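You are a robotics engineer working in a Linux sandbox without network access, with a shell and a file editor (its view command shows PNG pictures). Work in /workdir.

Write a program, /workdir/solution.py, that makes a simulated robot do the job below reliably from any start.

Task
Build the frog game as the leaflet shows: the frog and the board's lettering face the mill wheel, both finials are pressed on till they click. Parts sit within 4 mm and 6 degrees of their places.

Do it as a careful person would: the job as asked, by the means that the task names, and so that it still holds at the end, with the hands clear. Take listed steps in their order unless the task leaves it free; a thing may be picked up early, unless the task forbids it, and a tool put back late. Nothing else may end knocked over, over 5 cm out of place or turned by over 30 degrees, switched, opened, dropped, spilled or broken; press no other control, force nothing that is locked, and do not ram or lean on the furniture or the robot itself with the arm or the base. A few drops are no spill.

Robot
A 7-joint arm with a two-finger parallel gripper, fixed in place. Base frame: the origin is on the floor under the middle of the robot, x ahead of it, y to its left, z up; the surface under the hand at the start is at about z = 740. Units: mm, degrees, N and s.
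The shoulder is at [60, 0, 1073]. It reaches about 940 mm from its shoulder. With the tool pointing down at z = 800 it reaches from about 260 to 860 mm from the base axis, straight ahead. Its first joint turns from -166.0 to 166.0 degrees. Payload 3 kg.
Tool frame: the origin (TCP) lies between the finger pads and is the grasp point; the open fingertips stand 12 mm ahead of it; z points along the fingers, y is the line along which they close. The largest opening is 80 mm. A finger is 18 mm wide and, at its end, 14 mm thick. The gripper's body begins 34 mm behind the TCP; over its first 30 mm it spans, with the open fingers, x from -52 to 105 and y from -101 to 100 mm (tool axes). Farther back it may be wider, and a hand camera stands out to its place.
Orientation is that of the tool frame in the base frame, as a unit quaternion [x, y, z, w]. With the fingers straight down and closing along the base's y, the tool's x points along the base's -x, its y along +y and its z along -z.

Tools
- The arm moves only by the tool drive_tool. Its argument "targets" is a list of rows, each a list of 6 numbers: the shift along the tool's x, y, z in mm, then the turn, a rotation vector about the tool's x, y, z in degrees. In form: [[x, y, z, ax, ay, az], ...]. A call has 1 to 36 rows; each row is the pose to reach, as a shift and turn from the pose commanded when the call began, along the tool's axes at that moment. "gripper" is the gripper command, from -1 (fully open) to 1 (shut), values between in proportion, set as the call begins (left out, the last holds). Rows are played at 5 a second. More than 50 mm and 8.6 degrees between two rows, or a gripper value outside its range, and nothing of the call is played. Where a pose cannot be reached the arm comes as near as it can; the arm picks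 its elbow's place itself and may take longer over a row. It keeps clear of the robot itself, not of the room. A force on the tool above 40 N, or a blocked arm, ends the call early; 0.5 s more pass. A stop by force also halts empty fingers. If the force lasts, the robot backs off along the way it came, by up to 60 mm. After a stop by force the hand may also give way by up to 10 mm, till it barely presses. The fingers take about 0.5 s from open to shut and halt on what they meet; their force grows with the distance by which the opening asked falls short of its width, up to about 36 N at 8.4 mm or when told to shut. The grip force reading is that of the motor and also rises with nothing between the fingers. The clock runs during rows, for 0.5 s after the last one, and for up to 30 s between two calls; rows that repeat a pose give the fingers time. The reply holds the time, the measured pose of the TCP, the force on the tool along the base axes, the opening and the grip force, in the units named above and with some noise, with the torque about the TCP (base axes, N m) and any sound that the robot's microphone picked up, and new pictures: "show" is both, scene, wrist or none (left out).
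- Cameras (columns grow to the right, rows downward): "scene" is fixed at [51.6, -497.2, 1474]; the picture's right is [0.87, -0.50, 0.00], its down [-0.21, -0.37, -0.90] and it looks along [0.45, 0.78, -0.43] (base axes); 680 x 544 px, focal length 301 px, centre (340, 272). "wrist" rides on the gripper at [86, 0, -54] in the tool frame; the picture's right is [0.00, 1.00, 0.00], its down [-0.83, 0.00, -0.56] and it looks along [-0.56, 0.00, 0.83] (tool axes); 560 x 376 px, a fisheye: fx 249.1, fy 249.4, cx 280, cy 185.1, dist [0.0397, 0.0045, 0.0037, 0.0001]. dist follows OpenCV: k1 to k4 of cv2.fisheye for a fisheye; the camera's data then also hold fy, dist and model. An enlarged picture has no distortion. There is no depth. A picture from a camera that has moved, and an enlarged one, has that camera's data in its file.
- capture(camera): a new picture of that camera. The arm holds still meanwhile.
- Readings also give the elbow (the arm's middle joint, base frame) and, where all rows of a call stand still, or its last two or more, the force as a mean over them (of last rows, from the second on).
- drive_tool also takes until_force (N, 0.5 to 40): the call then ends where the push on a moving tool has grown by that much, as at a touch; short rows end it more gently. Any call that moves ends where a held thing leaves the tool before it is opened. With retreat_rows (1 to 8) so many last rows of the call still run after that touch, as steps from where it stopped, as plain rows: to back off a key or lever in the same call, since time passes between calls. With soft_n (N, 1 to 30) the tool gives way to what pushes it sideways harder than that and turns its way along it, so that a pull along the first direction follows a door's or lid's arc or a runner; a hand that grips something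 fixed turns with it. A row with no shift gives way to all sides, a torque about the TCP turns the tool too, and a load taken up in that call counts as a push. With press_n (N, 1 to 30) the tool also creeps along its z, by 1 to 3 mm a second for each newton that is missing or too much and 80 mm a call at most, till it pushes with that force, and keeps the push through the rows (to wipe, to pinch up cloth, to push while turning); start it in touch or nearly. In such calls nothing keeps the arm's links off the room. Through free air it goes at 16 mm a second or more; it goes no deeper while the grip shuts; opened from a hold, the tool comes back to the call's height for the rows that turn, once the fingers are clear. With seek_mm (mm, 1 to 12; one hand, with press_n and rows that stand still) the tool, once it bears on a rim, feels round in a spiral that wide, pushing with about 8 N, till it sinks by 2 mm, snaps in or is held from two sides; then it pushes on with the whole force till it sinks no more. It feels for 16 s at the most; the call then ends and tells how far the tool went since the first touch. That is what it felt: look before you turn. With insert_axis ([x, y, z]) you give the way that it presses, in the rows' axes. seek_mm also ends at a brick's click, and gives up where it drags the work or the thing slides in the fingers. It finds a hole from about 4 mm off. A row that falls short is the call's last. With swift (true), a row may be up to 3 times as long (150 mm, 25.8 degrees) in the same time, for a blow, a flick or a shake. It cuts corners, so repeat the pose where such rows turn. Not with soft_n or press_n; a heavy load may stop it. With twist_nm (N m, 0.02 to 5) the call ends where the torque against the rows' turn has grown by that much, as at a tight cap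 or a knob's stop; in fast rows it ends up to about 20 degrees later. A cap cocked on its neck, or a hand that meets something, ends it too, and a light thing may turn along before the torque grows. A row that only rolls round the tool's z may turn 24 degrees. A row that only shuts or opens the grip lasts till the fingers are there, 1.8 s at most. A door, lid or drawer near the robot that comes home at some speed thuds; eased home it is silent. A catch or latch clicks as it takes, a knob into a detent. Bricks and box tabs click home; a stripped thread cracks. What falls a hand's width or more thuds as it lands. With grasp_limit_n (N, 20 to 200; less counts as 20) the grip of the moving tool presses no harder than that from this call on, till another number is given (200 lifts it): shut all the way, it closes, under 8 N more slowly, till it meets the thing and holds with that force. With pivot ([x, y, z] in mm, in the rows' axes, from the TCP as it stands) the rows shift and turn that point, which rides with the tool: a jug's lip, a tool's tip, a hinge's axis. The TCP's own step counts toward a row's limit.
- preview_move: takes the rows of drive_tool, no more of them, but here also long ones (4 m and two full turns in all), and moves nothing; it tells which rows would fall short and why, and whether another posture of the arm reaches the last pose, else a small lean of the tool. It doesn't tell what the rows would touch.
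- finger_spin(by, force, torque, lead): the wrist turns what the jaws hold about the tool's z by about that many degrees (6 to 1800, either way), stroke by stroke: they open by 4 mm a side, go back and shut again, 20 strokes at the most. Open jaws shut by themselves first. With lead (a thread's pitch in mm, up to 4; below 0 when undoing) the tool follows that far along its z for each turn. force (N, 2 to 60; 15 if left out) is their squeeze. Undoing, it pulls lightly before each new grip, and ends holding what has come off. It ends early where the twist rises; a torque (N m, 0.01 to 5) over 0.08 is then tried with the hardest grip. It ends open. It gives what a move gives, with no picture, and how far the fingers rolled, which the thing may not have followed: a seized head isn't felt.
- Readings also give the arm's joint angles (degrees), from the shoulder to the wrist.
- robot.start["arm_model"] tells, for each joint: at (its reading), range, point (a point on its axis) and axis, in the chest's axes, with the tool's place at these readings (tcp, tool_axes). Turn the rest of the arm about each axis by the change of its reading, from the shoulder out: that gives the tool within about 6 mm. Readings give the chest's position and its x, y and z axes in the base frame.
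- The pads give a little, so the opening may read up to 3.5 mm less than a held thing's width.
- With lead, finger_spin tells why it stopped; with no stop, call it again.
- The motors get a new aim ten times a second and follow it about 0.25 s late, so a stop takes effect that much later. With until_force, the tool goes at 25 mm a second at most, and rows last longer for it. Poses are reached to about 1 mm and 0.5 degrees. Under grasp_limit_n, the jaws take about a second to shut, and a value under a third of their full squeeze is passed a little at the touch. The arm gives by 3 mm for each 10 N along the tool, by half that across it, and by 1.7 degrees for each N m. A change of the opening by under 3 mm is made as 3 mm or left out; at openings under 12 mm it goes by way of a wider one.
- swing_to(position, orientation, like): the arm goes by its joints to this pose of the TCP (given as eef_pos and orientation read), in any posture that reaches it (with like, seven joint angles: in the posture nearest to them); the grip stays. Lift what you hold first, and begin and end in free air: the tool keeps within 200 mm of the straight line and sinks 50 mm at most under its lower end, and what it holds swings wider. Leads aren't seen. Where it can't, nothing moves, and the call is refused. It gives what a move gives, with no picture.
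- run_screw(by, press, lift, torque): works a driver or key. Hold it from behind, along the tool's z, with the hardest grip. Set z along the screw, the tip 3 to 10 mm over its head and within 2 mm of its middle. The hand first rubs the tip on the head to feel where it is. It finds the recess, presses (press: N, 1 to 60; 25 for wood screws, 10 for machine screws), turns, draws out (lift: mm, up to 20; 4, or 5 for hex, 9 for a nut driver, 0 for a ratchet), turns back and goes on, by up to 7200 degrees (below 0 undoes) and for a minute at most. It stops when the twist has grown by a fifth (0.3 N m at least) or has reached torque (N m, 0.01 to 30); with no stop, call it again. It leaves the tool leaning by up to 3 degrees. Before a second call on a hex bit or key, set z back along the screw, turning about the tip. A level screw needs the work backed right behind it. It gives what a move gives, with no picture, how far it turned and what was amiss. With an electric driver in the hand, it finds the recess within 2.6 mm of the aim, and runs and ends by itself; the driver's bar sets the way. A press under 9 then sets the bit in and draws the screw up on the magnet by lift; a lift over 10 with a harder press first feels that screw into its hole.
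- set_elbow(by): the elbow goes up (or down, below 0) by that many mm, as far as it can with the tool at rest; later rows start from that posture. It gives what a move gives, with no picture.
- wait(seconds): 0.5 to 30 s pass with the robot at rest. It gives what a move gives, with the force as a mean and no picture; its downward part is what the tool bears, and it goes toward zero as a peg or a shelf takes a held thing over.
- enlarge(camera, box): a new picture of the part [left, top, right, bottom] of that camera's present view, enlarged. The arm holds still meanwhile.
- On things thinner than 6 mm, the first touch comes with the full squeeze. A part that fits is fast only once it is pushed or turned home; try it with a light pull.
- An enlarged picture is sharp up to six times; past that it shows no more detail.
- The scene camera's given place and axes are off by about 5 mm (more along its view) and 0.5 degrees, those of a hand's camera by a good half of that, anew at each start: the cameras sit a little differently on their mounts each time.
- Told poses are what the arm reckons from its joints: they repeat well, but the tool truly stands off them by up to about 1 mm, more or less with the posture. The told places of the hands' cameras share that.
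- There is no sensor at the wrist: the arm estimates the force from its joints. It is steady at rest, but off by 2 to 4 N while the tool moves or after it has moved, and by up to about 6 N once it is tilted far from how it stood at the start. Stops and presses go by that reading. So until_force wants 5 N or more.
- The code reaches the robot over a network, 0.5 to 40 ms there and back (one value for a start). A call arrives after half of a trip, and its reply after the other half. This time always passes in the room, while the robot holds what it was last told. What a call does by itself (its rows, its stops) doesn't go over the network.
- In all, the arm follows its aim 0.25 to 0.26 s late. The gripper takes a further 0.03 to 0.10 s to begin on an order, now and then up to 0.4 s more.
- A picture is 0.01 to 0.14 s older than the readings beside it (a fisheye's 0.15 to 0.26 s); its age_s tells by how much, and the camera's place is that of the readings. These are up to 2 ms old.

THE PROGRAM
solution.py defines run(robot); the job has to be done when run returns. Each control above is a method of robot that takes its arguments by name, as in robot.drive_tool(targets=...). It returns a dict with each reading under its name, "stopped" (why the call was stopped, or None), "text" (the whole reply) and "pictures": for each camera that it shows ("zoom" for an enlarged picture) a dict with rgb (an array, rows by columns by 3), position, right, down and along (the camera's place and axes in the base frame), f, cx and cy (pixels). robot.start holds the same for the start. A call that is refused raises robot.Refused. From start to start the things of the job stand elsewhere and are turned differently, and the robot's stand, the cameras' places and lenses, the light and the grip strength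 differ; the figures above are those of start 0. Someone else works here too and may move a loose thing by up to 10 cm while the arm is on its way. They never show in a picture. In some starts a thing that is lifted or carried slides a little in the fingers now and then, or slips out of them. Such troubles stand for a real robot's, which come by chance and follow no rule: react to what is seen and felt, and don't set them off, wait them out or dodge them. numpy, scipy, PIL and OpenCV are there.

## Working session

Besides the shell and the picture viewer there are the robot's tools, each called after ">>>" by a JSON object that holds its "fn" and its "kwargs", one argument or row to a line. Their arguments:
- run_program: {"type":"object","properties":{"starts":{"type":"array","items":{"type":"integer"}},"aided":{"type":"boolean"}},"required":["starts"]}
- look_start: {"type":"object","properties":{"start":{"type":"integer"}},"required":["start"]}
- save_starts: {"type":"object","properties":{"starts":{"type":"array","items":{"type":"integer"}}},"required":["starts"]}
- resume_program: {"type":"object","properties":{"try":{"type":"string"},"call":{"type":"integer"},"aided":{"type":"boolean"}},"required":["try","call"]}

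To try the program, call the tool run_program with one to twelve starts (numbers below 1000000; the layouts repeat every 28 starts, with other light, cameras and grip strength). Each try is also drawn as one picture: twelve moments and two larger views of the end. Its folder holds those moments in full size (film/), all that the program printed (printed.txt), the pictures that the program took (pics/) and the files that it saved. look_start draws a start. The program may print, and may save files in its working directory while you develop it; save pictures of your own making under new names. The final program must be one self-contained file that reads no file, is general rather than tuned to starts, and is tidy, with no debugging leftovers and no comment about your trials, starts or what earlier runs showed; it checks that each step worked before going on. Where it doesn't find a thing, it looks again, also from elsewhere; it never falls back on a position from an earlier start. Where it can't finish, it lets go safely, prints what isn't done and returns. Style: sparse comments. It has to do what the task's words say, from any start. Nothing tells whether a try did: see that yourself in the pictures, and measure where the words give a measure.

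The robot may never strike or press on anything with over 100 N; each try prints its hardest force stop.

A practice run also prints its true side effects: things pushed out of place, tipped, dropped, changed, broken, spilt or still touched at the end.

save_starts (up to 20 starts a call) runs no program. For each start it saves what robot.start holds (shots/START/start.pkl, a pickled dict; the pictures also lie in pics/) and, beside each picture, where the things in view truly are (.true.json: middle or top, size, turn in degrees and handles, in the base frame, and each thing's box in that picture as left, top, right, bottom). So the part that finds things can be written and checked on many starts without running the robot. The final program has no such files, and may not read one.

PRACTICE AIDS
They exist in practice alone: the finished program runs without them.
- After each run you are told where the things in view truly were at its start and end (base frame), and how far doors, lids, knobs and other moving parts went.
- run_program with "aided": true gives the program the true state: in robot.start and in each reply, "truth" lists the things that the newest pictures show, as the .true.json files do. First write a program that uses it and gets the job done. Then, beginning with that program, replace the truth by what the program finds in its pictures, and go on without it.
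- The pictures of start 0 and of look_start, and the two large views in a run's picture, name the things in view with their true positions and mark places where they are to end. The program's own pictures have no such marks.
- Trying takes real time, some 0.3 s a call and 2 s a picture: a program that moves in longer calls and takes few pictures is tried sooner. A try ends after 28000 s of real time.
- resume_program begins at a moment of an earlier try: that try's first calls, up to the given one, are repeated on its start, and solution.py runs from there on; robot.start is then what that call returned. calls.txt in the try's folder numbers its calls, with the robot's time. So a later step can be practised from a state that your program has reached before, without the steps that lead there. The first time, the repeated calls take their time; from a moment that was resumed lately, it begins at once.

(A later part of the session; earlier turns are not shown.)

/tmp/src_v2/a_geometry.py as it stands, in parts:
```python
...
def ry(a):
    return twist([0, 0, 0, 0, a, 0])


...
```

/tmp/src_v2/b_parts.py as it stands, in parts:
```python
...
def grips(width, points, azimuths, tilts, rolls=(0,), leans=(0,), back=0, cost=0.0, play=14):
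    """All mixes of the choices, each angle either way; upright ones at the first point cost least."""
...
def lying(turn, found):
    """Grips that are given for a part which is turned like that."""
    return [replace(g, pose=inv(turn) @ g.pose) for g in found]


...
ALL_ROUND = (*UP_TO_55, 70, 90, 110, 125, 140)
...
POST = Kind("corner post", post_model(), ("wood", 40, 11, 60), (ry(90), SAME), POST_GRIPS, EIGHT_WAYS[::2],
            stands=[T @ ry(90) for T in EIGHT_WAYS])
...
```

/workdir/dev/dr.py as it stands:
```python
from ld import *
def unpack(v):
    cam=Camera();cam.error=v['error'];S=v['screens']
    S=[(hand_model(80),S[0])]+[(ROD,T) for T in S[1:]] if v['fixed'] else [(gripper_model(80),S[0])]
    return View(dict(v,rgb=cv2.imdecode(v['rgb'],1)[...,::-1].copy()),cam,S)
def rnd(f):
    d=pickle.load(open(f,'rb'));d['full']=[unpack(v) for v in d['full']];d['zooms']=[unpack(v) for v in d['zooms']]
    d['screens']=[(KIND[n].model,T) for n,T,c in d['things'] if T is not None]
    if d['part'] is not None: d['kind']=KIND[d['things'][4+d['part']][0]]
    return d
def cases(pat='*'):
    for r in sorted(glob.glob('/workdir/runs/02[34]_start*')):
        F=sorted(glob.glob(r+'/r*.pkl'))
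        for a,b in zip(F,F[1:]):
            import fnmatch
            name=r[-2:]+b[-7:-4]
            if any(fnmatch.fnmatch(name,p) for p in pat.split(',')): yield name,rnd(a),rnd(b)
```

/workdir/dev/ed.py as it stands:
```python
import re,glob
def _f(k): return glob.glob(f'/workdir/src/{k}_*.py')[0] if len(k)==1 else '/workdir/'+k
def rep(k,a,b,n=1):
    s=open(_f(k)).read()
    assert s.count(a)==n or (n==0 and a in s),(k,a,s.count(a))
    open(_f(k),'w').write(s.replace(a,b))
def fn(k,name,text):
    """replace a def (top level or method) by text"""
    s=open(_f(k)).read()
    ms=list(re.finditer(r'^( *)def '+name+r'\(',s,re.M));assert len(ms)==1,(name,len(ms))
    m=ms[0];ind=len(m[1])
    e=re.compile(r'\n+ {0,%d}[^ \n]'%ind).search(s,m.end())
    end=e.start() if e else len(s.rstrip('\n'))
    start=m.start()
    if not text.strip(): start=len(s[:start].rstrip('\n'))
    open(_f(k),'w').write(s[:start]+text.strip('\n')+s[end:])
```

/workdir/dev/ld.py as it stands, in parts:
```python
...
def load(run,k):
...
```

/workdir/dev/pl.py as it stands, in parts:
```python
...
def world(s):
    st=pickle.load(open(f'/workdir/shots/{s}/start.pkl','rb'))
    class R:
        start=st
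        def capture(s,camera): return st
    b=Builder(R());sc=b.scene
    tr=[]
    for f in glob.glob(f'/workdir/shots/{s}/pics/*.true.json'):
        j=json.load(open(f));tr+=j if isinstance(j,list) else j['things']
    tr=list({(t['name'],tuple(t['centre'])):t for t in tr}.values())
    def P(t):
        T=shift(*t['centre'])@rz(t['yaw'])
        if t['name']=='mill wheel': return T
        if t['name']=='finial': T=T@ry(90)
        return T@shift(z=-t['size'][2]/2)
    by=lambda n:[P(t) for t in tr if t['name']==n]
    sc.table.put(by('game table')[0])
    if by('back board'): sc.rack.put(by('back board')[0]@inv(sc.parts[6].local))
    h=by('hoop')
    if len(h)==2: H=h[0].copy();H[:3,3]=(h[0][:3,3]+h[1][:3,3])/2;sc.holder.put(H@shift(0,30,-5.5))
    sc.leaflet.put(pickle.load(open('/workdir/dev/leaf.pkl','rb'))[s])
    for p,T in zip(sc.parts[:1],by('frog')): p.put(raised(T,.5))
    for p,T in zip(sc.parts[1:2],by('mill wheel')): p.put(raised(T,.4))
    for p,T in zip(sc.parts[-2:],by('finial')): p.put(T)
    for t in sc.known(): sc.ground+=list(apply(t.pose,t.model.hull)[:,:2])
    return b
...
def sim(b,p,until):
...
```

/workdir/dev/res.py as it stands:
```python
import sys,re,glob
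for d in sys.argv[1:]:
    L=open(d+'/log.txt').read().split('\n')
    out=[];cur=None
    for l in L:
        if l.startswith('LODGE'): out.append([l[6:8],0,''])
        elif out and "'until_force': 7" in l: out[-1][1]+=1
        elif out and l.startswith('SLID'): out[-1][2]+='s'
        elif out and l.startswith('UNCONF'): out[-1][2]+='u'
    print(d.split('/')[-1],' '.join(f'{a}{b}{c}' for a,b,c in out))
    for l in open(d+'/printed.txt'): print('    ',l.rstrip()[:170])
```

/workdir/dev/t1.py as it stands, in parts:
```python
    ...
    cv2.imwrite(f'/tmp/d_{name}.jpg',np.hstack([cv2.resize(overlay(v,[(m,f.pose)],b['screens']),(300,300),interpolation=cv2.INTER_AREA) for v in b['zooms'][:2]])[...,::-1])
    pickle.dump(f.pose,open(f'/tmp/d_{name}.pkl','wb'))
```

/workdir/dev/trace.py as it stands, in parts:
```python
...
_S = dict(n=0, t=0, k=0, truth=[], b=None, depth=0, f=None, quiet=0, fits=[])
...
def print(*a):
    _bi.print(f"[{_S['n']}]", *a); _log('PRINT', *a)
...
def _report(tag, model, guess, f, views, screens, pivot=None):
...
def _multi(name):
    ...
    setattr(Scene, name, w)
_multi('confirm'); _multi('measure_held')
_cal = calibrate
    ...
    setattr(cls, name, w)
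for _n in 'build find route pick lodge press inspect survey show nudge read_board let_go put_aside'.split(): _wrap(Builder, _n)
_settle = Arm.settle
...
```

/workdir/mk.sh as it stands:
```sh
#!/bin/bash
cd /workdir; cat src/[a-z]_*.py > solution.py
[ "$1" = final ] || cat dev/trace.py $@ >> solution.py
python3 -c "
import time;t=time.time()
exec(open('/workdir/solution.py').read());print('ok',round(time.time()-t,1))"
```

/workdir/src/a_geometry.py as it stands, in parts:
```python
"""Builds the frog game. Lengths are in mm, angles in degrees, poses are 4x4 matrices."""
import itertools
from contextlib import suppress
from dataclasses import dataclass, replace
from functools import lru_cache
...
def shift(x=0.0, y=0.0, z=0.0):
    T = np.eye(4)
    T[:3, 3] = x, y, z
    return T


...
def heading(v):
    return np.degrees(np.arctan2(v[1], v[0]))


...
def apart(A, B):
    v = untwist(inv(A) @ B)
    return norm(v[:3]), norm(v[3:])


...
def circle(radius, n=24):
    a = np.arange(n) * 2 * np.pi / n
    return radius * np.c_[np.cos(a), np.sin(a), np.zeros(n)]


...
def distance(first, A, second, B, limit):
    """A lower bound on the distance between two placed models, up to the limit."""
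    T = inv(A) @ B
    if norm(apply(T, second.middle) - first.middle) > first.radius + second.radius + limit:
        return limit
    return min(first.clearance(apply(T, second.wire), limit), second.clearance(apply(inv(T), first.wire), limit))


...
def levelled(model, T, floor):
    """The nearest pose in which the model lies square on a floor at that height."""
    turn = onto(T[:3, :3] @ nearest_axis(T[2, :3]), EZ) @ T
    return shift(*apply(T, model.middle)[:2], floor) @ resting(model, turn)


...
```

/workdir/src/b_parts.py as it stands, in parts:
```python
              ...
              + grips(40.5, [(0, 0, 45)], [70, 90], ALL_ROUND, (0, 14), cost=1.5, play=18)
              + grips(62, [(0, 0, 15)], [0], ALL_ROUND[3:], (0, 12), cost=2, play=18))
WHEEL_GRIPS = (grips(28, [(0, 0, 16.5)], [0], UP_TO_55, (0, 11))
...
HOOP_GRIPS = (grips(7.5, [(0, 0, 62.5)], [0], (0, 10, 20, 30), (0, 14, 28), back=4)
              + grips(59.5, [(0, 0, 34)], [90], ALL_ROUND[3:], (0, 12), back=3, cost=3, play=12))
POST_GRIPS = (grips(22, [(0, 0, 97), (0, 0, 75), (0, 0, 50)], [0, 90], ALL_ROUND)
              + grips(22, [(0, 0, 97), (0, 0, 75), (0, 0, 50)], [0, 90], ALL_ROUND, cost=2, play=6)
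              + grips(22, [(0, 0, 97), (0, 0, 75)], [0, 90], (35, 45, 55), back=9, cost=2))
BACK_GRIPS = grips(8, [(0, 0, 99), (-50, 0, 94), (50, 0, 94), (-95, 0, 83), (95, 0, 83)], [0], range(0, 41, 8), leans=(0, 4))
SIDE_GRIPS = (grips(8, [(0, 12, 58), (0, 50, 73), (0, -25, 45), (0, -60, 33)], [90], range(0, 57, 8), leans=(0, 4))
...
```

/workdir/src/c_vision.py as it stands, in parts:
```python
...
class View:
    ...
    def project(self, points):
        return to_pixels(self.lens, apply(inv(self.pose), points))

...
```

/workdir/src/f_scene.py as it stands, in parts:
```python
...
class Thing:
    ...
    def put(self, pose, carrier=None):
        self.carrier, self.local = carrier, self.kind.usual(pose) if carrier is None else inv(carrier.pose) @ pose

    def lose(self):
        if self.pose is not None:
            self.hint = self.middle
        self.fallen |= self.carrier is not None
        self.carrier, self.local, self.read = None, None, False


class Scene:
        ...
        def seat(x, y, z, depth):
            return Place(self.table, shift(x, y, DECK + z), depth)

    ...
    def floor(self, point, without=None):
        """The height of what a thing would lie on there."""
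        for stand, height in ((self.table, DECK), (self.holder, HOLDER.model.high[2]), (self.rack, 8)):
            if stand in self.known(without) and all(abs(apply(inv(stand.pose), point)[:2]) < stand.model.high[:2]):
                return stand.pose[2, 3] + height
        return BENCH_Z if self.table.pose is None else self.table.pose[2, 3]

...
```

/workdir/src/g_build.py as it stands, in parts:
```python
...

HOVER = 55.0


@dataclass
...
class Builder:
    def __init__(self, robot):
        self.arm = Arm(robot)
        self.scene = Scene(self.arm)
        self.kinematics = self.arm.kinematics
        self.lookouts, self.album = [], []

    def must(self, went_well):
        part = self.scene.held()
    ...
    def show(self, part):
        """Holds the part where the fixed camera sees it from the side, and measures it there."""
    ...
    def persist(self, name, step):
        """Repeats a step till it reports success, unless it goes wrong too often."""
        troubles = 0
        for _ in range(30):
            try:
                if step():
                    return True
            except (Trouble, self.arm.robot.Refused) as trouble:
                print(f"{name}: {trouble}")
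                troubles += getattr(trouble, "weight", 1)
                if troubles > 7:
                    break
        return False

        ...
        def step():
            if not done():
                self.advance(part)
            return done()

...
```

```bash
cd /workdir && cat > dev/t2.py <<'P'
from dr import *
from pl import world,sim
for name,a,d in cases(sys.argv[1]):
    if d['me']['centre'][2]<700 or name in '45r01 45r02 46r03 51r03 46r02 46r05 47r05 48r02 49r04 49r07': continue
    b=world(int(name[:2])%28);sc=b.scene
    r0=pickle.load(open(glob.glob(f'/workdir/runs/02[34]_start{name[:2]}/r00.pkl')[0],'rb'))
    for t,(n,T,c) in zip(sc.fixtures+sc.parts,r0['things']): t.put(T,t.carrier)
    sc.ground=r0['ground'];p=sc.parts[d['part']]
    p.put(pickle.load(open(f'/tmp/d_{name}.pkl','rb')));p.fallen=True
    L=levelled(p.model,p.pose,sc.floor(p.middle))
    if apart(L,p.pose)[1]<3 and apart(L,p.pose)[0]<4: p.put(L)
    for q in sc.parts[:d['part']]:
        q.put(q.seat.pose,q.seat.stand)
        if distance(q.model,q.pose,p.model,p.pose,1)<0: q.lose()
    print(name,d['me']['centre'][2],d['me']['tilt'],sim(b,p,lambda:p.seated),flush=True)
P
cd dev && export OMP_NUM_THREADS=1 && (timeout 550 python3 t2.py '4[5-8]*' > /tmp/o1 2>&1 & timeout 550 python3 t2.py '49*,5*' > /tmp/o2 2>&1; wait; cat /tmp/o1 /tmp/o2)
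```

```text
45r04 824.0 90  fi20:27[w36>None 90 29s] fi3:45
45r05 777.0 0  fr1:0
45r06 799.0 0  ba0:0
45r07 754.0 90  mi1:0
46r01 824.0 90  fi11:37
46r06 759.0 59  ho6:24[w60>post holder 0 4s] ho0:10
46r07 759.0 99  fr DRAG45(7s) fr DRAG25(7s) fr DRAG115(6s) fr DRAG25(7s)
47r01 872.0 0  co0:0
47r02 754.0 90  fi13:0[w36>None 90 23s] fi3:45
47r03 754.0 0  mi1:0
47r04 744.0 90  ho NONE
47r06 853.0 0  fr1:0
48r01 807.0 95  ba DRAG45(4s) ba NONE
48r03 786.0 0  si2:24
48r04 853.0 0  fr1:0
48r05 781.0 71  fi2:36
48r07 751.0 90  co NONE
49r01 872.0 0  co0:0
49r02 804.0 68  ba DRAG25(6s) ba NONE
49r03 795.0 0  ho1:17
49r05 825.0 37  mi5:33
49r06 759.0 99  fr DRAG75(11s) fr DRAG25(8s) fr DRAG25(8s) fr DRAG25(7s)
50r01 786.0 0  si DRAG25(25s) si6:56
50r02 777.0 0  fr1:0
50r03 809.0 21  co1:22
50r04 744.0 90  ho NONE
50r05 816.0 43  mi DRAG115(7s) mi1:31
50r06 824.0 90  fi6:37
50r07 768.0 69  ba NONE
51r01 816.0 57  ba DRAG115(4s) ba DRAG25(4s) ba NONE
51r02 754.0 90  mi5:16
51r05 751.0 90  co NONE
51r06 777.0 0  fr1:0
51r07 757.0 0  fi1:0
```

```bash
cd /workdir && cat > dev/t3.py <<'P'
from dr import *
ims=[];L=[]
for name,a,d in cases(sys.argv[1]):
    p=np.array(d['me']['centre']);V=d['full'][3:]
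    v=min(V,key=lambda v:norm(v.project(p)-[280,170]));im=v.lens['rgb'].copy()
    cv2.circle(im,tuple(int(x) for x in v.project(p)),30,(0,255,255));ims.append(im[:330,50:510]);L.append(f'{name} r{norm(p[:2]):.0f}')
    T=pickle.load(open(f'/tmp/d_{name}.pkl','rb'));print(name,p,'up in part',T[2,:3],'z heading rel',(heading(T[:3,2])-heading(p)+180)%360-180)
show(ims,'/workdir/v/a.jpg',4,labels=L)
P
cd dev; python3 t3.py '46r07,47r04,48r01,48r07,49r02,49r06,50r01,50r04,50r07,51r01,51r05,47r02'
```

```text
46r07 [564. 320. 759.] up in part [ 0.99  0.   -0.14] z heading rel -100.67929870387896
47r02 [477. 348. 754.] up in part [-0.99  0.15 -0.01] z heading rel 92.67249916003215
47r04 [291. 397. 744.] up in part [-0.01 -1.    0.02] z heading rel -33.14723114477073
48r01 [449. 652. 807.] up in part [-0.3  -0.95 -0.08] z heading rel 84.36453684893968
48r07 [694. 504. 751.] up in part [-1. -0.  0.] z heading rel 87.32843567792668
49r02 [249. 500. 804.] up in part [0.2  0.91 0.37] z heading rel -138.5332763222015
49r06 [376. 225. 759.] up in part [ 0.99 -0.02 -0.16] z heading rel -175.83055458571343
50r01 [163. 624. 786.] up in part [0. 0. 1.] z heading rel 69.7022188824925
50r04 [469. 445. 744.] up in part [ 0. -1. -0.] z heading rel 11.307856214586934
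50r07 [195. 685. 768.] up in part [-0.04 -0.93  0.36] z heading rel 56.77574028141419
51r01 [195. 680. 816.] up in part [ 0.34 -0.76  0.55] z heading rel 62.54951087545402
51r05 [520. 574. 751.] up in part [-0.  1. -0.] z heading rel 51.432873386846495
```

View /workdir/v/a.jpg

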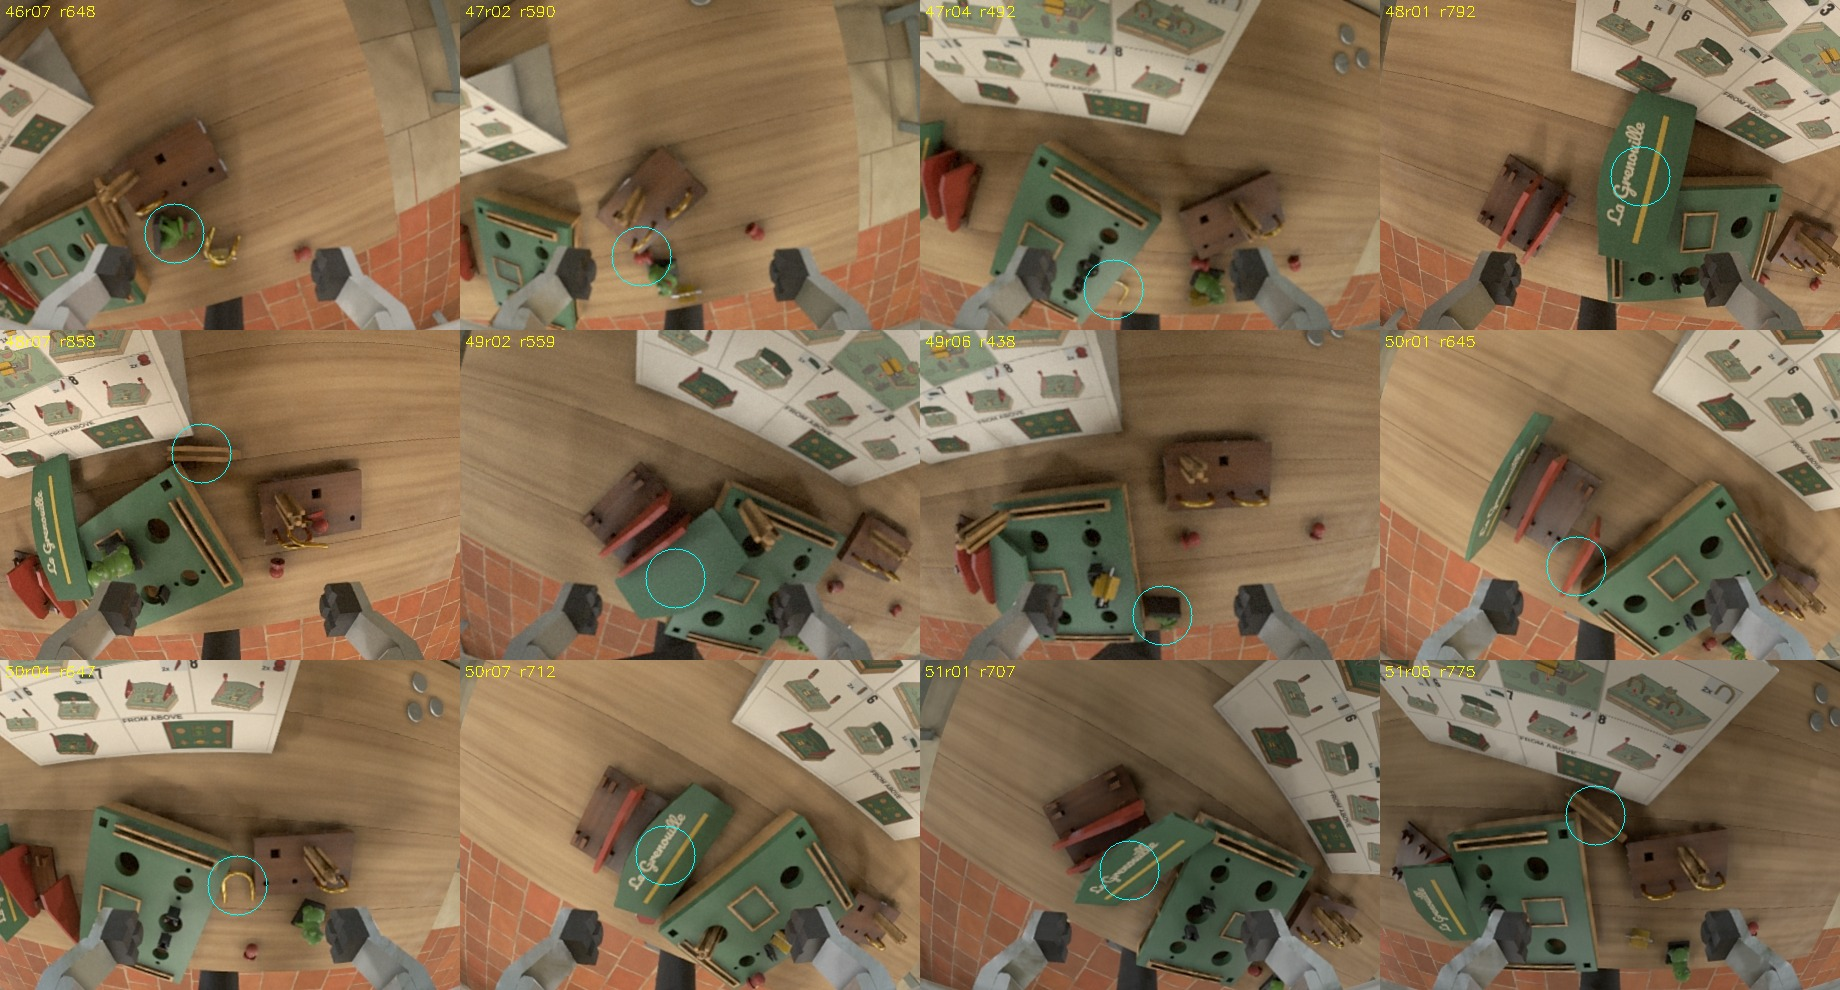

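```bash
cd /workdir && cat > /tmp/e.py <<'P'
import sys; sys.path.insert(0,'/workdir/dev')
from ed import *
rep('b','grips(62, [(0, 0, 15)]','grips(62, [(0, 0, 17)]')
rep('b','''back=3, cost=3, play=12))
POST''','''back=3, cost=3, play=12)
              + grips(7.5, [(-26, 0, 27), (26, 0, 27)], [90], ALL_ROUND[5:10], back=3, cost=5)
              + [g for a in range(15, 180, 30) for g in lying(ry(a) @ shift(z=-36), grips(
                  8.5, [(25, 0, 0)], [90], ALL_ROUND[6:9], back=3, cost=6))])
POST''')
rep('a','import itertools\n','import itertools\nimport time\n')
rep('g','HOVER = 55.0\n','HOVER = 55.0\nPATIENCE = 1450  # seconds of computing after which the job is given up\n')
rep('g','''        for _ in range(30):
            try:
                if step():''','''        for _ in range(30):
            if troubles > 7 or time.process_time() > self.deadline:
                break
            try:
                if step():''')
rep('g','''                if troubles > 7:
                    break
''','')
rep('g','''        self.lookouts, self.album = [], []
''','''        self.lookouts, self.album = [], []
        self.deadline = time.process_time() + PATIENCE
''')
rep('dev/trace.py',"'build find route","'build find look_for_news look_by_colour route")
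rep('dev/trace.py',"_multi('confirm'); ","""_bo = best_of
def best_of(model, poses, views, screens):
    _S['quiet'] += 1; f = _bo(model, poses, views, screens); _S['quiet'] -= 1
    _report('best_of', model, None, f, views, screens); _S['fits'] = []
    return f
_multi('confirm'); """)
P
python3 /tmp/e.py; ./mk.sh; cd dev && export OMP_NUM_THREADS=1 && (timeout 550 python3 t2.py '46r07,47r04' > /tmp/o1 2>&1 & timeout 550 python3 t2.py '49r06,50r04' > /tmp/o2 2>&1; wait; cat /tmp/o1 /tmp/o2)
```

```text
[0] ok 0.8
46r07 759.0 99  fr DRAG45(6s) fr DRAG25(6s) fr DRAG115(6s) fr DRAG25(6s)
47r04 744.0 90  ho NONE
49r06 759.0 99  fr DRAG75(8s) fr DRAG25(6s) fr DRAG25(6s) fr DRAG25(6s)
50r04 744.0 90  ho NONE
```

>>> {"fn": "run_program", "kwargs": {
  "starts": [45,53],
  "aided": true
}}

```text
start 45: the program ran to its end; ended at 623 s after 468 calls; force stops 0; side effects: none; picture: runs/025_start45/film.png
truly, at the start (base frame, mm): game table middle [332.0, 614.0, 791.0], turned 36.0 degrees; corner post middle [605.0, 519.0, 808.0], turned -39.0 degrees; hoop middle [578.0, 470.0, 779.0], turned -39.0 degrees; corner post middle [651.0, 481.0, 808.0], turned -39.0 degrees; hoop middle [648.0, 413.0, 779.0], turned -39.0 degrees; back board middle [62.0, 816.0, 807.0], turned 73.0 degrees; side board middle [111.0, 800.0, 794.0], turned -17.0 degrees; side board middle [161.0, 785.0, 794.0], turned -17.0 degrees; frog middle [482.0, 372.0, 777.0], turned 63.0 degrees; mill wheel middle [610.0, 270.0, 754.0], turned 176.0 degrees; finial middle [393.0, 435.0, 754.0], turned 58.0 degrees; finial middle [393.0, 346.0, 754.0], turned -45.0 degrees
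truly, at the end (base frame, mm): game table middle [332.0, 614.0, 791.0], turned 36.0 degrees; corner post middle [172.0, 612.0, 853.0], turned -144.0 degrees; hoop middle [299.0, 524.0, 823.0], turned 36.0 degrees; corner post middle [386.0, 766.0, 853.0], turned -54.0 degrees; hoop middle [429.0, 617.0, 823.0], turned -144.0 degrees; back board middle [279.0, 689.0, 869.0], turned 36.0 degrees; side board middle [439.0, 692.0, 856.0], turned 35.0 degrees; side board middle [226.0, 538.0, 856.0], turned 36.0 degrees; frog middle [309.0, 646.0, 847.0], turned 36.0 degrees; mill wheel middle [364.0, 570.0, 833.0], turned -144.0 degrees; finial middle [172.0, 612.0, 923.0], turned 21.0 degrees; finial middle [386.0, 766.0, 923.0], turned -103.0 degrees; leaflet middle [588.0, 847.0, 873.0], turned -31.0 degrees; board rack middle [111.0, 800.0, 753.0], turned -17.0 degrees
[468] The frog game is built.
[468] end 623s real 835s cpu 110s

start 53: the program ran to its end; ended at 585 s after 526 calls; force stops 0; side effects: none; picture: runs/025_start53/film.png
truly, at the start (base frame, mm): game table middle [443.0, 479.0, 791.0], turned -142.0 degrees; corner post middle [669.0, 427.0, 808.0], turned -52.0 degrees; hoop middle [632.0, 386.0, 779.0], turned -52.0 degrees; corner post middle [706.0, 380.0, 808.0], turned -52.0 degrees; hoop middle [687.0, 315.0, 779.0], turned -52.0 degrees; back board middle [236.0, 685.0, 807.0], turned 16.0 degrees; side board middle [250.0, 635.0, 794.0], turned -74.0 degrees; side board middle [265.0, 585.0, 794.0], turned -74.0 degrees; frog middle [569.0, 287.0, 777.0], turned -56.0 degrees; mill wheel middle [707.0, 157.0, 754.0], turned -78.0 degrees; finial middle [764.0, 99.0, 754.0], turned -99.0 degrees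; finial middle [768.0, 254.0, 754.0], turned 111.0 degrees; post holder middle [683.0, 369.0, 751.0], turned -52.0 degrees; board rack middle [250.0, 635.0, 753.0], turned -74.0 degrees
truly, at the end (base frame, mm): game table middle [443.0, 479.0, 791.0], turned -142.0 degrees; corner post middle [604.0, 489.0, 853.0], turned -142.0 degrees; hoop middle [472.0, 571.0, 823.0], turned 38.0 degrees; corner post middle [397.0, 325.0, 853.0], turned -51.0 degrees; hoop middle [347.0, 471.0, 823.0], turned -142.0 degrees; back board middle [500.0, 407.0, 869.0], turned -141.0 degrees; side board middle [340.0, 396.0, 856.0], turned -142.0 degrees; side board middle [547.0, 560.0, 856.0], turned -141.0 degrees; frog middle [468.0, 448.0, 847.0], turned -142.0 degrees; mill wheel middle [409.0, 521.0, 833.0], turned -141.0 degrees; finial middle [604.0, 489.0, 923.0], turned -96.0 degrees; finial middle [397.0, 325.0, 923.0], turned -6.0 degrees; post holder middle [683.0, 369.0, 751.0], turned -52.0 degrees; leaflet middle [681.0, 738.0, 873.0], turned -43.0 degrees
[526] The frog game is built.
[526] end 585s real 771s cpu 77s
```

>>> {"fn": "run_program", "kwargs": {
  "starts": [56,58,59,60,61,63,64,65],
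  "aided": true
}}

```text
start 56: the program ran to its end; ended at 727 s after 572 calls; force stops 0; side effects: none; picture: runs/026_start56/film.png
truly, at the start (base frame, mm): game table middle [421.0, 500.0, 791.0], turned -126.0 degrees; corner post middle [732.0, 412.0, 808.0], turned -49.0 degrees; hoop middle [696.0, 369.0, 779.0], turned -49.0 degrees; corner post middle [771.0, 367.0, 808.0], turned -49.0 degrees; hoop middle [755.0, 301.0, 779.0], turned -49.0 degrees; back board middle [282.0, 782.0, 807.0], turned 46.0 degrees; side board middle [319.0, 746.0, 794.0], turned -44.0 degrees; side board middle [356.0, 710.0, 794.0], turned -44.0 degrees; frog middle [591.0, 348.0, 777.0], turned 55.0 degrees; mill wheel middle [565.0, 170.0, 754.0], turned 142.0 degrees; finial middle [614.0, 595.0, 754.0], turned -30.0 degrees; finial middle [493.0, 233.0, 754.0], turned -175.0 degrees
truly, at the end (base frame, mm): game table middle [421.0, 500.0, 791.0], turned -126.0 degrees; corner post middle [573.0, 553.0, 853.0], turned 144.0 degrees; hoop middle [424.0, 596.0, 823.0], turned -126.0 degrees; corner post middle [418.0, 339.0, 853.0], turned 54.0 degrees; hoop middle [330.0, 467.0, 823.0], turned -126.0 degrees; back board middle [496.0, 447.0, 869.0], turned -126.0 degrees; side board middle [343.0, 393.0, 856.0], turned -126.0 degrees; side board middle [498.0, 606.0, 856.0], turned -126.0 degrees; frog middle [453.0, 477.0, 847.0], turned -126.0 degrees; mill wheel middle [377.0, 532.0, 833.0], turned 54.0 degrees; finial middle [418.0, 339.0, 923.0], turned -95.0 degrees; finial middle [573.0, 553.0, 923.0], turned -73.0 degrees; leaflet middle [656.0, 749.0, 873.0], turned -45.0 degrees; board rack middle [319.0, 746.0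, 753.0], turned -44.0 degrees
[572] The frog game is built.
[572] end 727s real 1043s cpu 179s

start 58: the program ran to its end; ended at 2196 s after 1234 calls; force stops 0; side effects: none; picture: runs/026_start58/film.png
truly, at the start (base frame, mm): game table middle [308.0, 540.0, 791.0], turned -37.0 degrees; corner post middle [617.0, 466.0, 808.0], turned -43.0 degrees; hoop middle [586.0, 420.0, 779.0], turned -43.0 degrees; corner post middle [660.0, 425.0, 808.0], turned -43.0 degrees; hoop middle [652.0, 358.0, 779.0], turned -43.0 degrees; back board middle [153.0, 830.0, 807.0], turned 33.0 degrees; side board middle [181.0, 786.0, 794.0], turned -57.0 degrees; side board middle [209.0, 742.0, 794.0], turned -57.0 degrees; frog middle [459.0, 324.0, 777.0], turned 121.0 degrees; mill wheel middle [586.0, 130.0, 754.0], turned 139.0 degrees; finial middle [626.0, 179.0, 754.0], turned -114.0 degrees; finial middle [477.0, 663.0, 754.0], turned 110.0 degrees
truly, at the end (base frame, mm): game table middle [308.0, 540.0, 791.0], turned -37.0 degrees; corner post middle [260.0, 693.0, 853.0], turned -128.0 degrees; hoop middle [211.0, 546.0, 823.0], turned 143.0 degrees; corner post middle [469.0, 533.0, 853.0], turned 142.0 degrees; hoop middle [339.0, 449.0, 823.0], turned -37.0 degrees; back board middle [364.0, 614.0, 869.0], turned -37.0 degrees; side board middle [103.0, 669.0, 761.0], turned -87.0 degrees; side board middle [204.0, 621.0, 856.0], turned -38.0 degrees; frog middle [332.0, 571.0, 847.0], turned -37.0 degrees; mill wheel middle [276.0, 497.0, 833.0], turned -38.0 degrees; finial middle [626.0, 179.0, 754.0], turned -114.0 degrees; finial middle [487.0, 263.0, 754.0], turned -89.0 degrees; board rack middle [183.0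, 782.0, 753.0], turned -55.0 degrees
[98] mill wheel: it slipped out of the fingers
[196] hoop: it turned in the fingers
[438] side board: it slid in the fingers
[537] side board: it doesn't go into its place
[552] side board: it slipped out of the fingers
[1199] side board: there is no way to get at it
[1232] side board: there is no way to get at it
[1234] Not done: side board, finial, finial.
[1234] end 2196s real 2488s cpu 689s

start 59: the program ran to its end; ended at 915 s after 661 calls; force stops 0; side effects: none; picture: runs/026_start59/film.png
truly, at the start (base frame, mm): game table middle [464.0, 463.0, 791.0], turned 130.0 degrees; corner post middle [674.0, 353.0, 808.0], turned -47.0 degrees; hoop middle [640.0, 308.0, 779.0], turned -47.0 degrees; corner post middle [715.0, 309.0, 808.0], turned -47.0 degrees; hoop middle [702.0, 242.0, 779.0], turned -47.0 degrees; back board middle [187.0, 725.0, 807.0], turned 47.0 degrees; side board middle [225.0, 689.0, 794.0], turned -43.0 degrees; side board middle [263.0, 653.0, 794.0], turned -43.0 degrees; frog middle [751.0, 132.0, 777.0], turned -70.0 degrees; mill wheel middle [787.0, 426.0, 754.0], turned -10.0 degrees; finial middle [488.0, 182.0, 754.0], turned -1.0 degrees; finial middle [589.0, 255.0, 754.0], turned -47.0 degrees
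truly, at the end (base frame, mm): game table middle [464.0, 463.0, 791.0], turned 130.0 degrees; corner post middle [477.0, 303.0, 853.0], turned 40.0 degrees; hoop middle [557.0, 436.0, 823.0], turned 130.0 degrees; corner post middle [309.0, 507.0, 853.0], turned -50.0 degrees; hoop middle [455.0, 559.0, 823.0], turned -51.0 degrees; back board middle [394.0, 404.0, 869.0], turned 130.0 degrees; side board middle [380.0, 566.0, 856.0], turned 130.0 degrees; side board middle [548.0, 362.0, 856.0], turned 130.0 degrees; frog middle [433.0, 439.0, 847.0], turned 130.0 degrees; mill wheel middle [505.0, 498.0, 833.0], turned 130.0 degrees; finial middle [477.0, 303.0, 923.0], turned -49.0 degrees; finial middle [309.0, 507.0, 923.0], turned -86.0 degrees; leaflet middle [600.0, 687.0, 873.0], turned -49.0 degrees; post holder middle [691.0, 298.0, 751.0], turned -46.0 degrees
[249] corner post: it slipped out of the fingers
[480] finial: it slipped out of the fingers
[661] The frog game is built.
[661] end 915s real 1176s cpu 190s

start 60: the program ran to its end; ended at 616 s after 520 calls; force stops 0; side effects: none; picture: runs/026_start60/film.png
truly, at the start (base frame, mm): game table middle [297.0, 618.0, 791.0], turned 139.0 degrees; corner post middle [514.0, 499.0, 808.0], turned -20.0 degrees; hoop middle [504.0, 444.0, 779.0], turned -20.0 degrees; corner post middle [570.0, 479.0, 808.0], turned -20.0 degrees; hoop middle [588.0, 413.0, 779.0], turned -20.0 degrees; back board middle [30.0, 825.0, 807.0], turned 40.0 degrees; side board middle [64.0, 785.0, 794.0], turned -50.0 degrees; side board middle [97.0, 746.0, 794.0], turned -50.0 degrees; frog middle [352.0, 372.0, 777.0], turned 138.0 degrees; mill wheel middle [331.0, 296.0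, 754.0], turned -43.0 degrees; finial middle [504.0, 314.0, 754.0], turned 152.0 degrees; finial middle [416.0, 227.0, 754.0], turned 120.0 degrees
truly, at the end (base frame, mm): game table middle [297.0, 618.0, 791.0], turned 139.0 degrees; corner post middle [337.0, 462.0, 853.0], turned 49.0 degrees; hoop middle [393.0, 607.0, 823.0], turned -41.0 degrees; corner post middle [137.0, 634.0, 853.0], turned 139.0 degrees; hoop middle [271.0, 711.0, 823.0], turned 140.0 degrees; back board middle [237.0, 548.0, 869.0], turned 139.0 degrees; side board middle [198.0, 704.0, 856.0], turned 139.0 degrees; side board middle [398.0, 532.0, 856.0], turned 139.0 degrees; frog middle [271.0, 589.0, 847.0], turned 139.0 degrees; mill wheel middle [332.0, 659.0, 833.0], turned 139.0 degrees; finial middle [337.0, 462.0, 923.0], turned -39.0 degrees; finial middle [137.0, 634.0, 923.0], turned -71.0 degrees; leaflet middle [489.0, 838.0, 873.0], turned -49.0 degrees; board rack middle [64.0, 785.0, 753.0], turned -49.0 degrees; post holder middle [557.0, 457.0, 751.0], turned -20.0 degrees
[520] The frog game is built.
[520] end 616s real 822s cpu 90s

start 61: the program ran to its end; ended at 584 s after 510 calls; force stops 0; side effects: none; picture: runs/026_start61/film.png
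truly, at the start (base frame, mm): game table middle [297.0, 533.0, 791.0], turned 44.0 degrees; corner post middle [599.0, 424.0, 808.0], turned -48.0 degrees; hoop middle [565.0, 380.0, 779.0], turned -48.0 degrees; corner post middle [639.0, 379.0, 808.0], turned -48.0 degrees; hoop middle [625.0, 312.0, 779.0], turned -48.0 degrees; back board middle [132.0, 762.0, 807.0], turned 24.0 degrees; side board middle [153.0, 715.0, 794.0], turned -66.0 degrees; side board middle [174.0, 667.0, 794.0], turned -66.0 degrees; frog middle [519.0, 481.0, 777.0], turned 72.0 degrees; mill wheel middle [555.0, 68.0, 754.0], turned -87.0 degrees; finial middle [515.0, 166.0, 754.0], turned 154.0 degrees; finial middle [676.0, 237.0, 754.0], turned 165.0 degrees; board rack middle [153.0, 715.0, 753.0], turned -66.0 degrees
truly, at the end (base frame, mm): game table middle [297.0, 533.0, 791.0], turned 44.0 degrees; corner post middle [138.0, 507.0, 853.0], turned -46.0 degrees; hoop middle [277.0, 438.0, 823.0], turned -136.0 degrees; corner post middle [328.0, 691.0, 853.0], turned 44.0 degrees; hoop middle [392.0, 549.0, 823.0], turned -136.0 degrees; back board middle [233.0, 599.0, 869.0], turned 44.0 degrees; side board middle [392.0, 625.0, 856.0], turned 44.0 degrees; side board middle [202.0, 441.0, 856.0], turned 44.0 degrees; frog middle [270.0, 561.0, 847.0], turned 44.0 degrees; mill wheel middle [335.0, 494.0, 833.0], turned 44.0 degrees; finial middle [328.0, 691.0, 923.0], turned -91.0 degrees; finial middle [138.0, 507.0, 923.0], turned -2.0 degrees; board rack middle [152.0, 716.0, 753.0], turned -65.0 degrees; leaflet middle [624.0, 667.0, 873.0], turned -35.0 degrees
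[510] The frog game is built.
[510] end 584s real 811s cpu 85s

start 63: the program ran to its end; ended at 740 s after 602 calls; force stops 0; side effects: none; picture: runs/026_start63/film.png
truly, at the start (base frame, mm): game table middle [354.0, 464.0, 791.0], turned -54.0 degrees; corner post middle [514.0, 292.0, 808.0], turned -38.0 degrees; hoop middle [488.0, 243.0, 779.0], turned -38.0 degrees; corner post middle [561.0, 256.0, 808.0], turned -38.0 degrees; hoop middle [559.0, 188.0, 779.0], turned -38.0 degrees; back board middle [85.0, 666.0, 807.0], turned 78.0 degrees; side board middle [136.0, 655.0, 794.0], turned -12.0 degrees; side board middle [187.0, 644.0, 794.0], turned -12.0 degrees; frog middle [260.0, 290.0, 777.0], turned 81.0 degrees; mill wheel middle [761.0, 185.0, 754.0], turned 131.0 degrees; finial middle [587.0, 69.0, 754.0], turned -77.0 degrees; finial middle [490.0, 120.0, 754.0], turned 129.0 degrees; post holder middle [542.0, 239.0, 751.0], turned -38.0 degrees
truly, at the end (base frame, mm): game table middle [354.0, 464.0, 791.0], turned -54.0 degrees; corner post middle [350.0, 625.0, 853.0], turned 36.0 degrees; hoop middle [263.0, 496.0, 823.0], turned 126.0 degrees; corner post middle [507.0, 412.0, 853.0], turned 126.0 degrees; hoop middle [357.0, 368.0, 823.0], turned -54.0 degrees; back board middle [428.0, 519.0, 869.0], turned -54.0 degrees; side board middle [432.0, 358.0, 856.0], turned -54.0 degrees; side board middle [276.0, 570.0, 856.0], turned -54.0 degrees; frog middle [386.0, 486.0, 847.0], turned -54.0 degrees; mill wheel middle [311.0, 432.0, 833.0], turned 126.0 degrees; finial middle [507.0, 412.0, 923.0], turned -62.0 degrees; finial middle [350.0, 625.0, 923.0], turned -24.0 degrees; leaflet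 middle [562.0, 663.0, 873.0], turned -56.0 degrees; board rack middle [136.0, 655.0, 753.0], turned -12.0 degrees; post holder middle [542.0, 239.0, 751.0], turned -38.0 degrees
[69] frog: it is not where it was
[298] back board: it slid in the fingers
[494] finial: it slipped out of the fingers
[602] The frog game is built.
[602] end 740s real 992s cpu 112s

start 64: the program ran to its end; ended at 605 s after 528 calls; force stops 0; side effects: none; picture: runs/026_start64/film.png
truly, at the start (base frame, mm): game table middle [420.0, 462.0, 791.0], turned 28.0 degrees; corner post middle [654.0, 365.0, 808.0], turned -29.0 degrees; hoop middle [636.0, 312.0, 779.0], turned -29.0 degrees; corner post middle [707.0, 336.0, 808.0], turned -29.0 degrees; hoop middle [715.0, 268.0, 779.0], turned -29.0 degrees; back board middle [201.0, 719.0, 807.0], turned 73.0 degrees; side board middle [251.0, 704.0, 794.0], turned -17.0 degrees; side board middle [301.0, 688.0, 794.0], turned -17.0 degrees; frog middle [640.0, 181.0, 777.0], turned 85.0 degrees; mill wheel middle [566.0, 115.0, 754.0], turned -81.0 degrees; finial middle [470.0, 197.0, 754.0], turned 143.0 degrees; finial middle [626.0, 42.0, 754.0], turned 40.0 degrees
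truly, at the end (base frame, mm): game table middle [420.0, 462.0, 791.0], turned 28.0 degrees; corner post middle [260.0, 481.0, 853.0], turned 28.0 degrees; hoop middle [374.0, 376.0, 823.0], turned -152.0 degrees; corner post middle [493.0, 605.0, 853.0], turned -62.0 degrees; hoop middle [516.0, 452.0, 823.0], turned -152.0 degrees; back board middle [377.0, 543.0, 869.0], turned 28.0 degrees; side board middle [536.0, 523.0, 856.0], turned 28.0 degrees; side board middle [303.0, 399.0, 856.0], turned 28.0 degrees; frog middle [401.0, 496.0, 847.0], turned 28.0 degrees; mill wheel middle [445.0, 414.0, 833.0], turned 28.0 degrees; finial middle [493.0, 605.0, 923.0], turned -107.0 degrees; finial middle [260.0, 481.0, 923.0], turned 73.0 degrees; leaflet middle [698.0, 620.0, 873.0], turned -44.0 degrees; board rack middle [251.0, 704.0, 753.0], turned -17.0 degrees; post holder middle [690.0, 317.0, 751.0], turned -29.0 degrees
[158] hoop: it slipped out of the fingers
[232] corner post: it slid in the fingers
[528] The frog game is built.
[528] end 605s real 825s cpu 72s

start 65: the program ran to its end; ended at 579 s after 511 calls; force stops 0; side effects: none; picture: runs/026_start65/film.png
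truly, at the start (base frame, mm): game table middle [312.0, 621.0, 791.0], turned -140.0 degrees; corner post middle [548.0, 562.0, 808.0], turned -66.0 degrees; hoop middle [501.0, 531.0, 779.0], turned -66.0 degrees; corner post middle [572.0, 507.0, 808.0], turned -66.0 degrees; hoop middle [537.0, 448.0, 779.0], turned -66.0 degrees; back board middle [83.0, 791.0, 807.0], turned 50.0 degrees; side board middle [123.0, 758.0, 794.0], turned -40.0 degrees; side board middle [163.0, 725.0, 794.0], turned -40.0 degrees; frog middle [402.0, 426.0, 777.0], turned -178.0 degrees; mill wheel middle [602.0, 149.0, 754.0], turned -111.0 degrees; finial middle [551.0, 299.0, 754.0], turned -69.0 degrees; finial middle [498.0, 342.0, 754.0], turned -126.0 degrees
truly, at the end (base frame, mm): game table middle [312.0, 621.0, 791.0], turned -140.0 degrees; corner post middle [472.0, 635.0, 853.0], turned -50.0 degrees; hoop middle [339.0, 714.0, 823.0], turned 40.0 degrees; corner post middle [270.0, 465.0, 853.0], turned -140.0 degrees; hoop middle [216.0, 611.0, 823.0], turned 40.0 degrees; back board middle [371.0, 550.0, 869.0], turned -140.0 degrees; side board middle [211.0, 536.0, 856.0], turned -140.0 degrees; side board middle [413.0, 706.0, 856.0], turned -140.0 degrees; frog middle [337.0, 591.0, 847.0], turned -140.0 degrees; mill wheel middle [277.0, 662.0, 833.0], turned -140.0 degrees; finial middle [270.0, 465.0, 923.0], turned -5.0 degrees; finial middle [472.0, 635.0, 923.0], turned -4.0 degrees; post holder middle [547.0, 501.0, 751.0], turned -66.0 degrees; board rack middle [125.0, 757.0, 753.0], turned -41.0 degrees; leaflet middle [555.0, 871.0, 873.0], turned -56.0 degrees
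[511] The frog game is built.
[511] end 579s real 808s cpu 96s
```

```bash
cd /workdir; rm -rf /tmp/src_v3; cp -r src /tmp/src_v3; python3 dev/res.py runs/02[56]* | grep -v "^  "
```

```text
025_start45 fr1s mi1 ho1 ho1 co1 co1 ba1 si1 si1 fi0s fi1 fi1 fi1
025_start53 fr1 mi1 ho4 ho1s co1 co1 ba1 si2 si1 fi1 fi1u
026_start56 fr1 mi1 ho1 ho1s fi1s co1s co1s ba1 si1 si1 fi1 fi1 fi1
026_start58 fr1 mi0 mi1 ho1s ho1 ho1s fi1s co1 co1 ba1 si2ss si6 si0ss
026_start59 fr1 mi1s ho1 ho1ss co1 co0s co1 ba1 si1 si1s fi1s fi0 fi1s fi1
026_start60 fr1 mi1 ho1s ho1 co1 co1 ba1 si1 si1 fi1 fi1
026_start61 fr1 mi1 ho1 ho1 co1s co1 ba1 si1 si1 fi1s fi1
026_start63 fr1s mi1 ho1 ho1 co1 co2s ba1 si1 si2s fi1s fi0 fi1
026_start64 fr1 mi1 ho1 ho3ss co1 co1 ba1 si1 si1s fi1 fi1s
026_start65 fr1 mi1 ho0s ho1 ho1 co1 co1 ba1s si0 si1 si1 fi1s fi0s fi1
```

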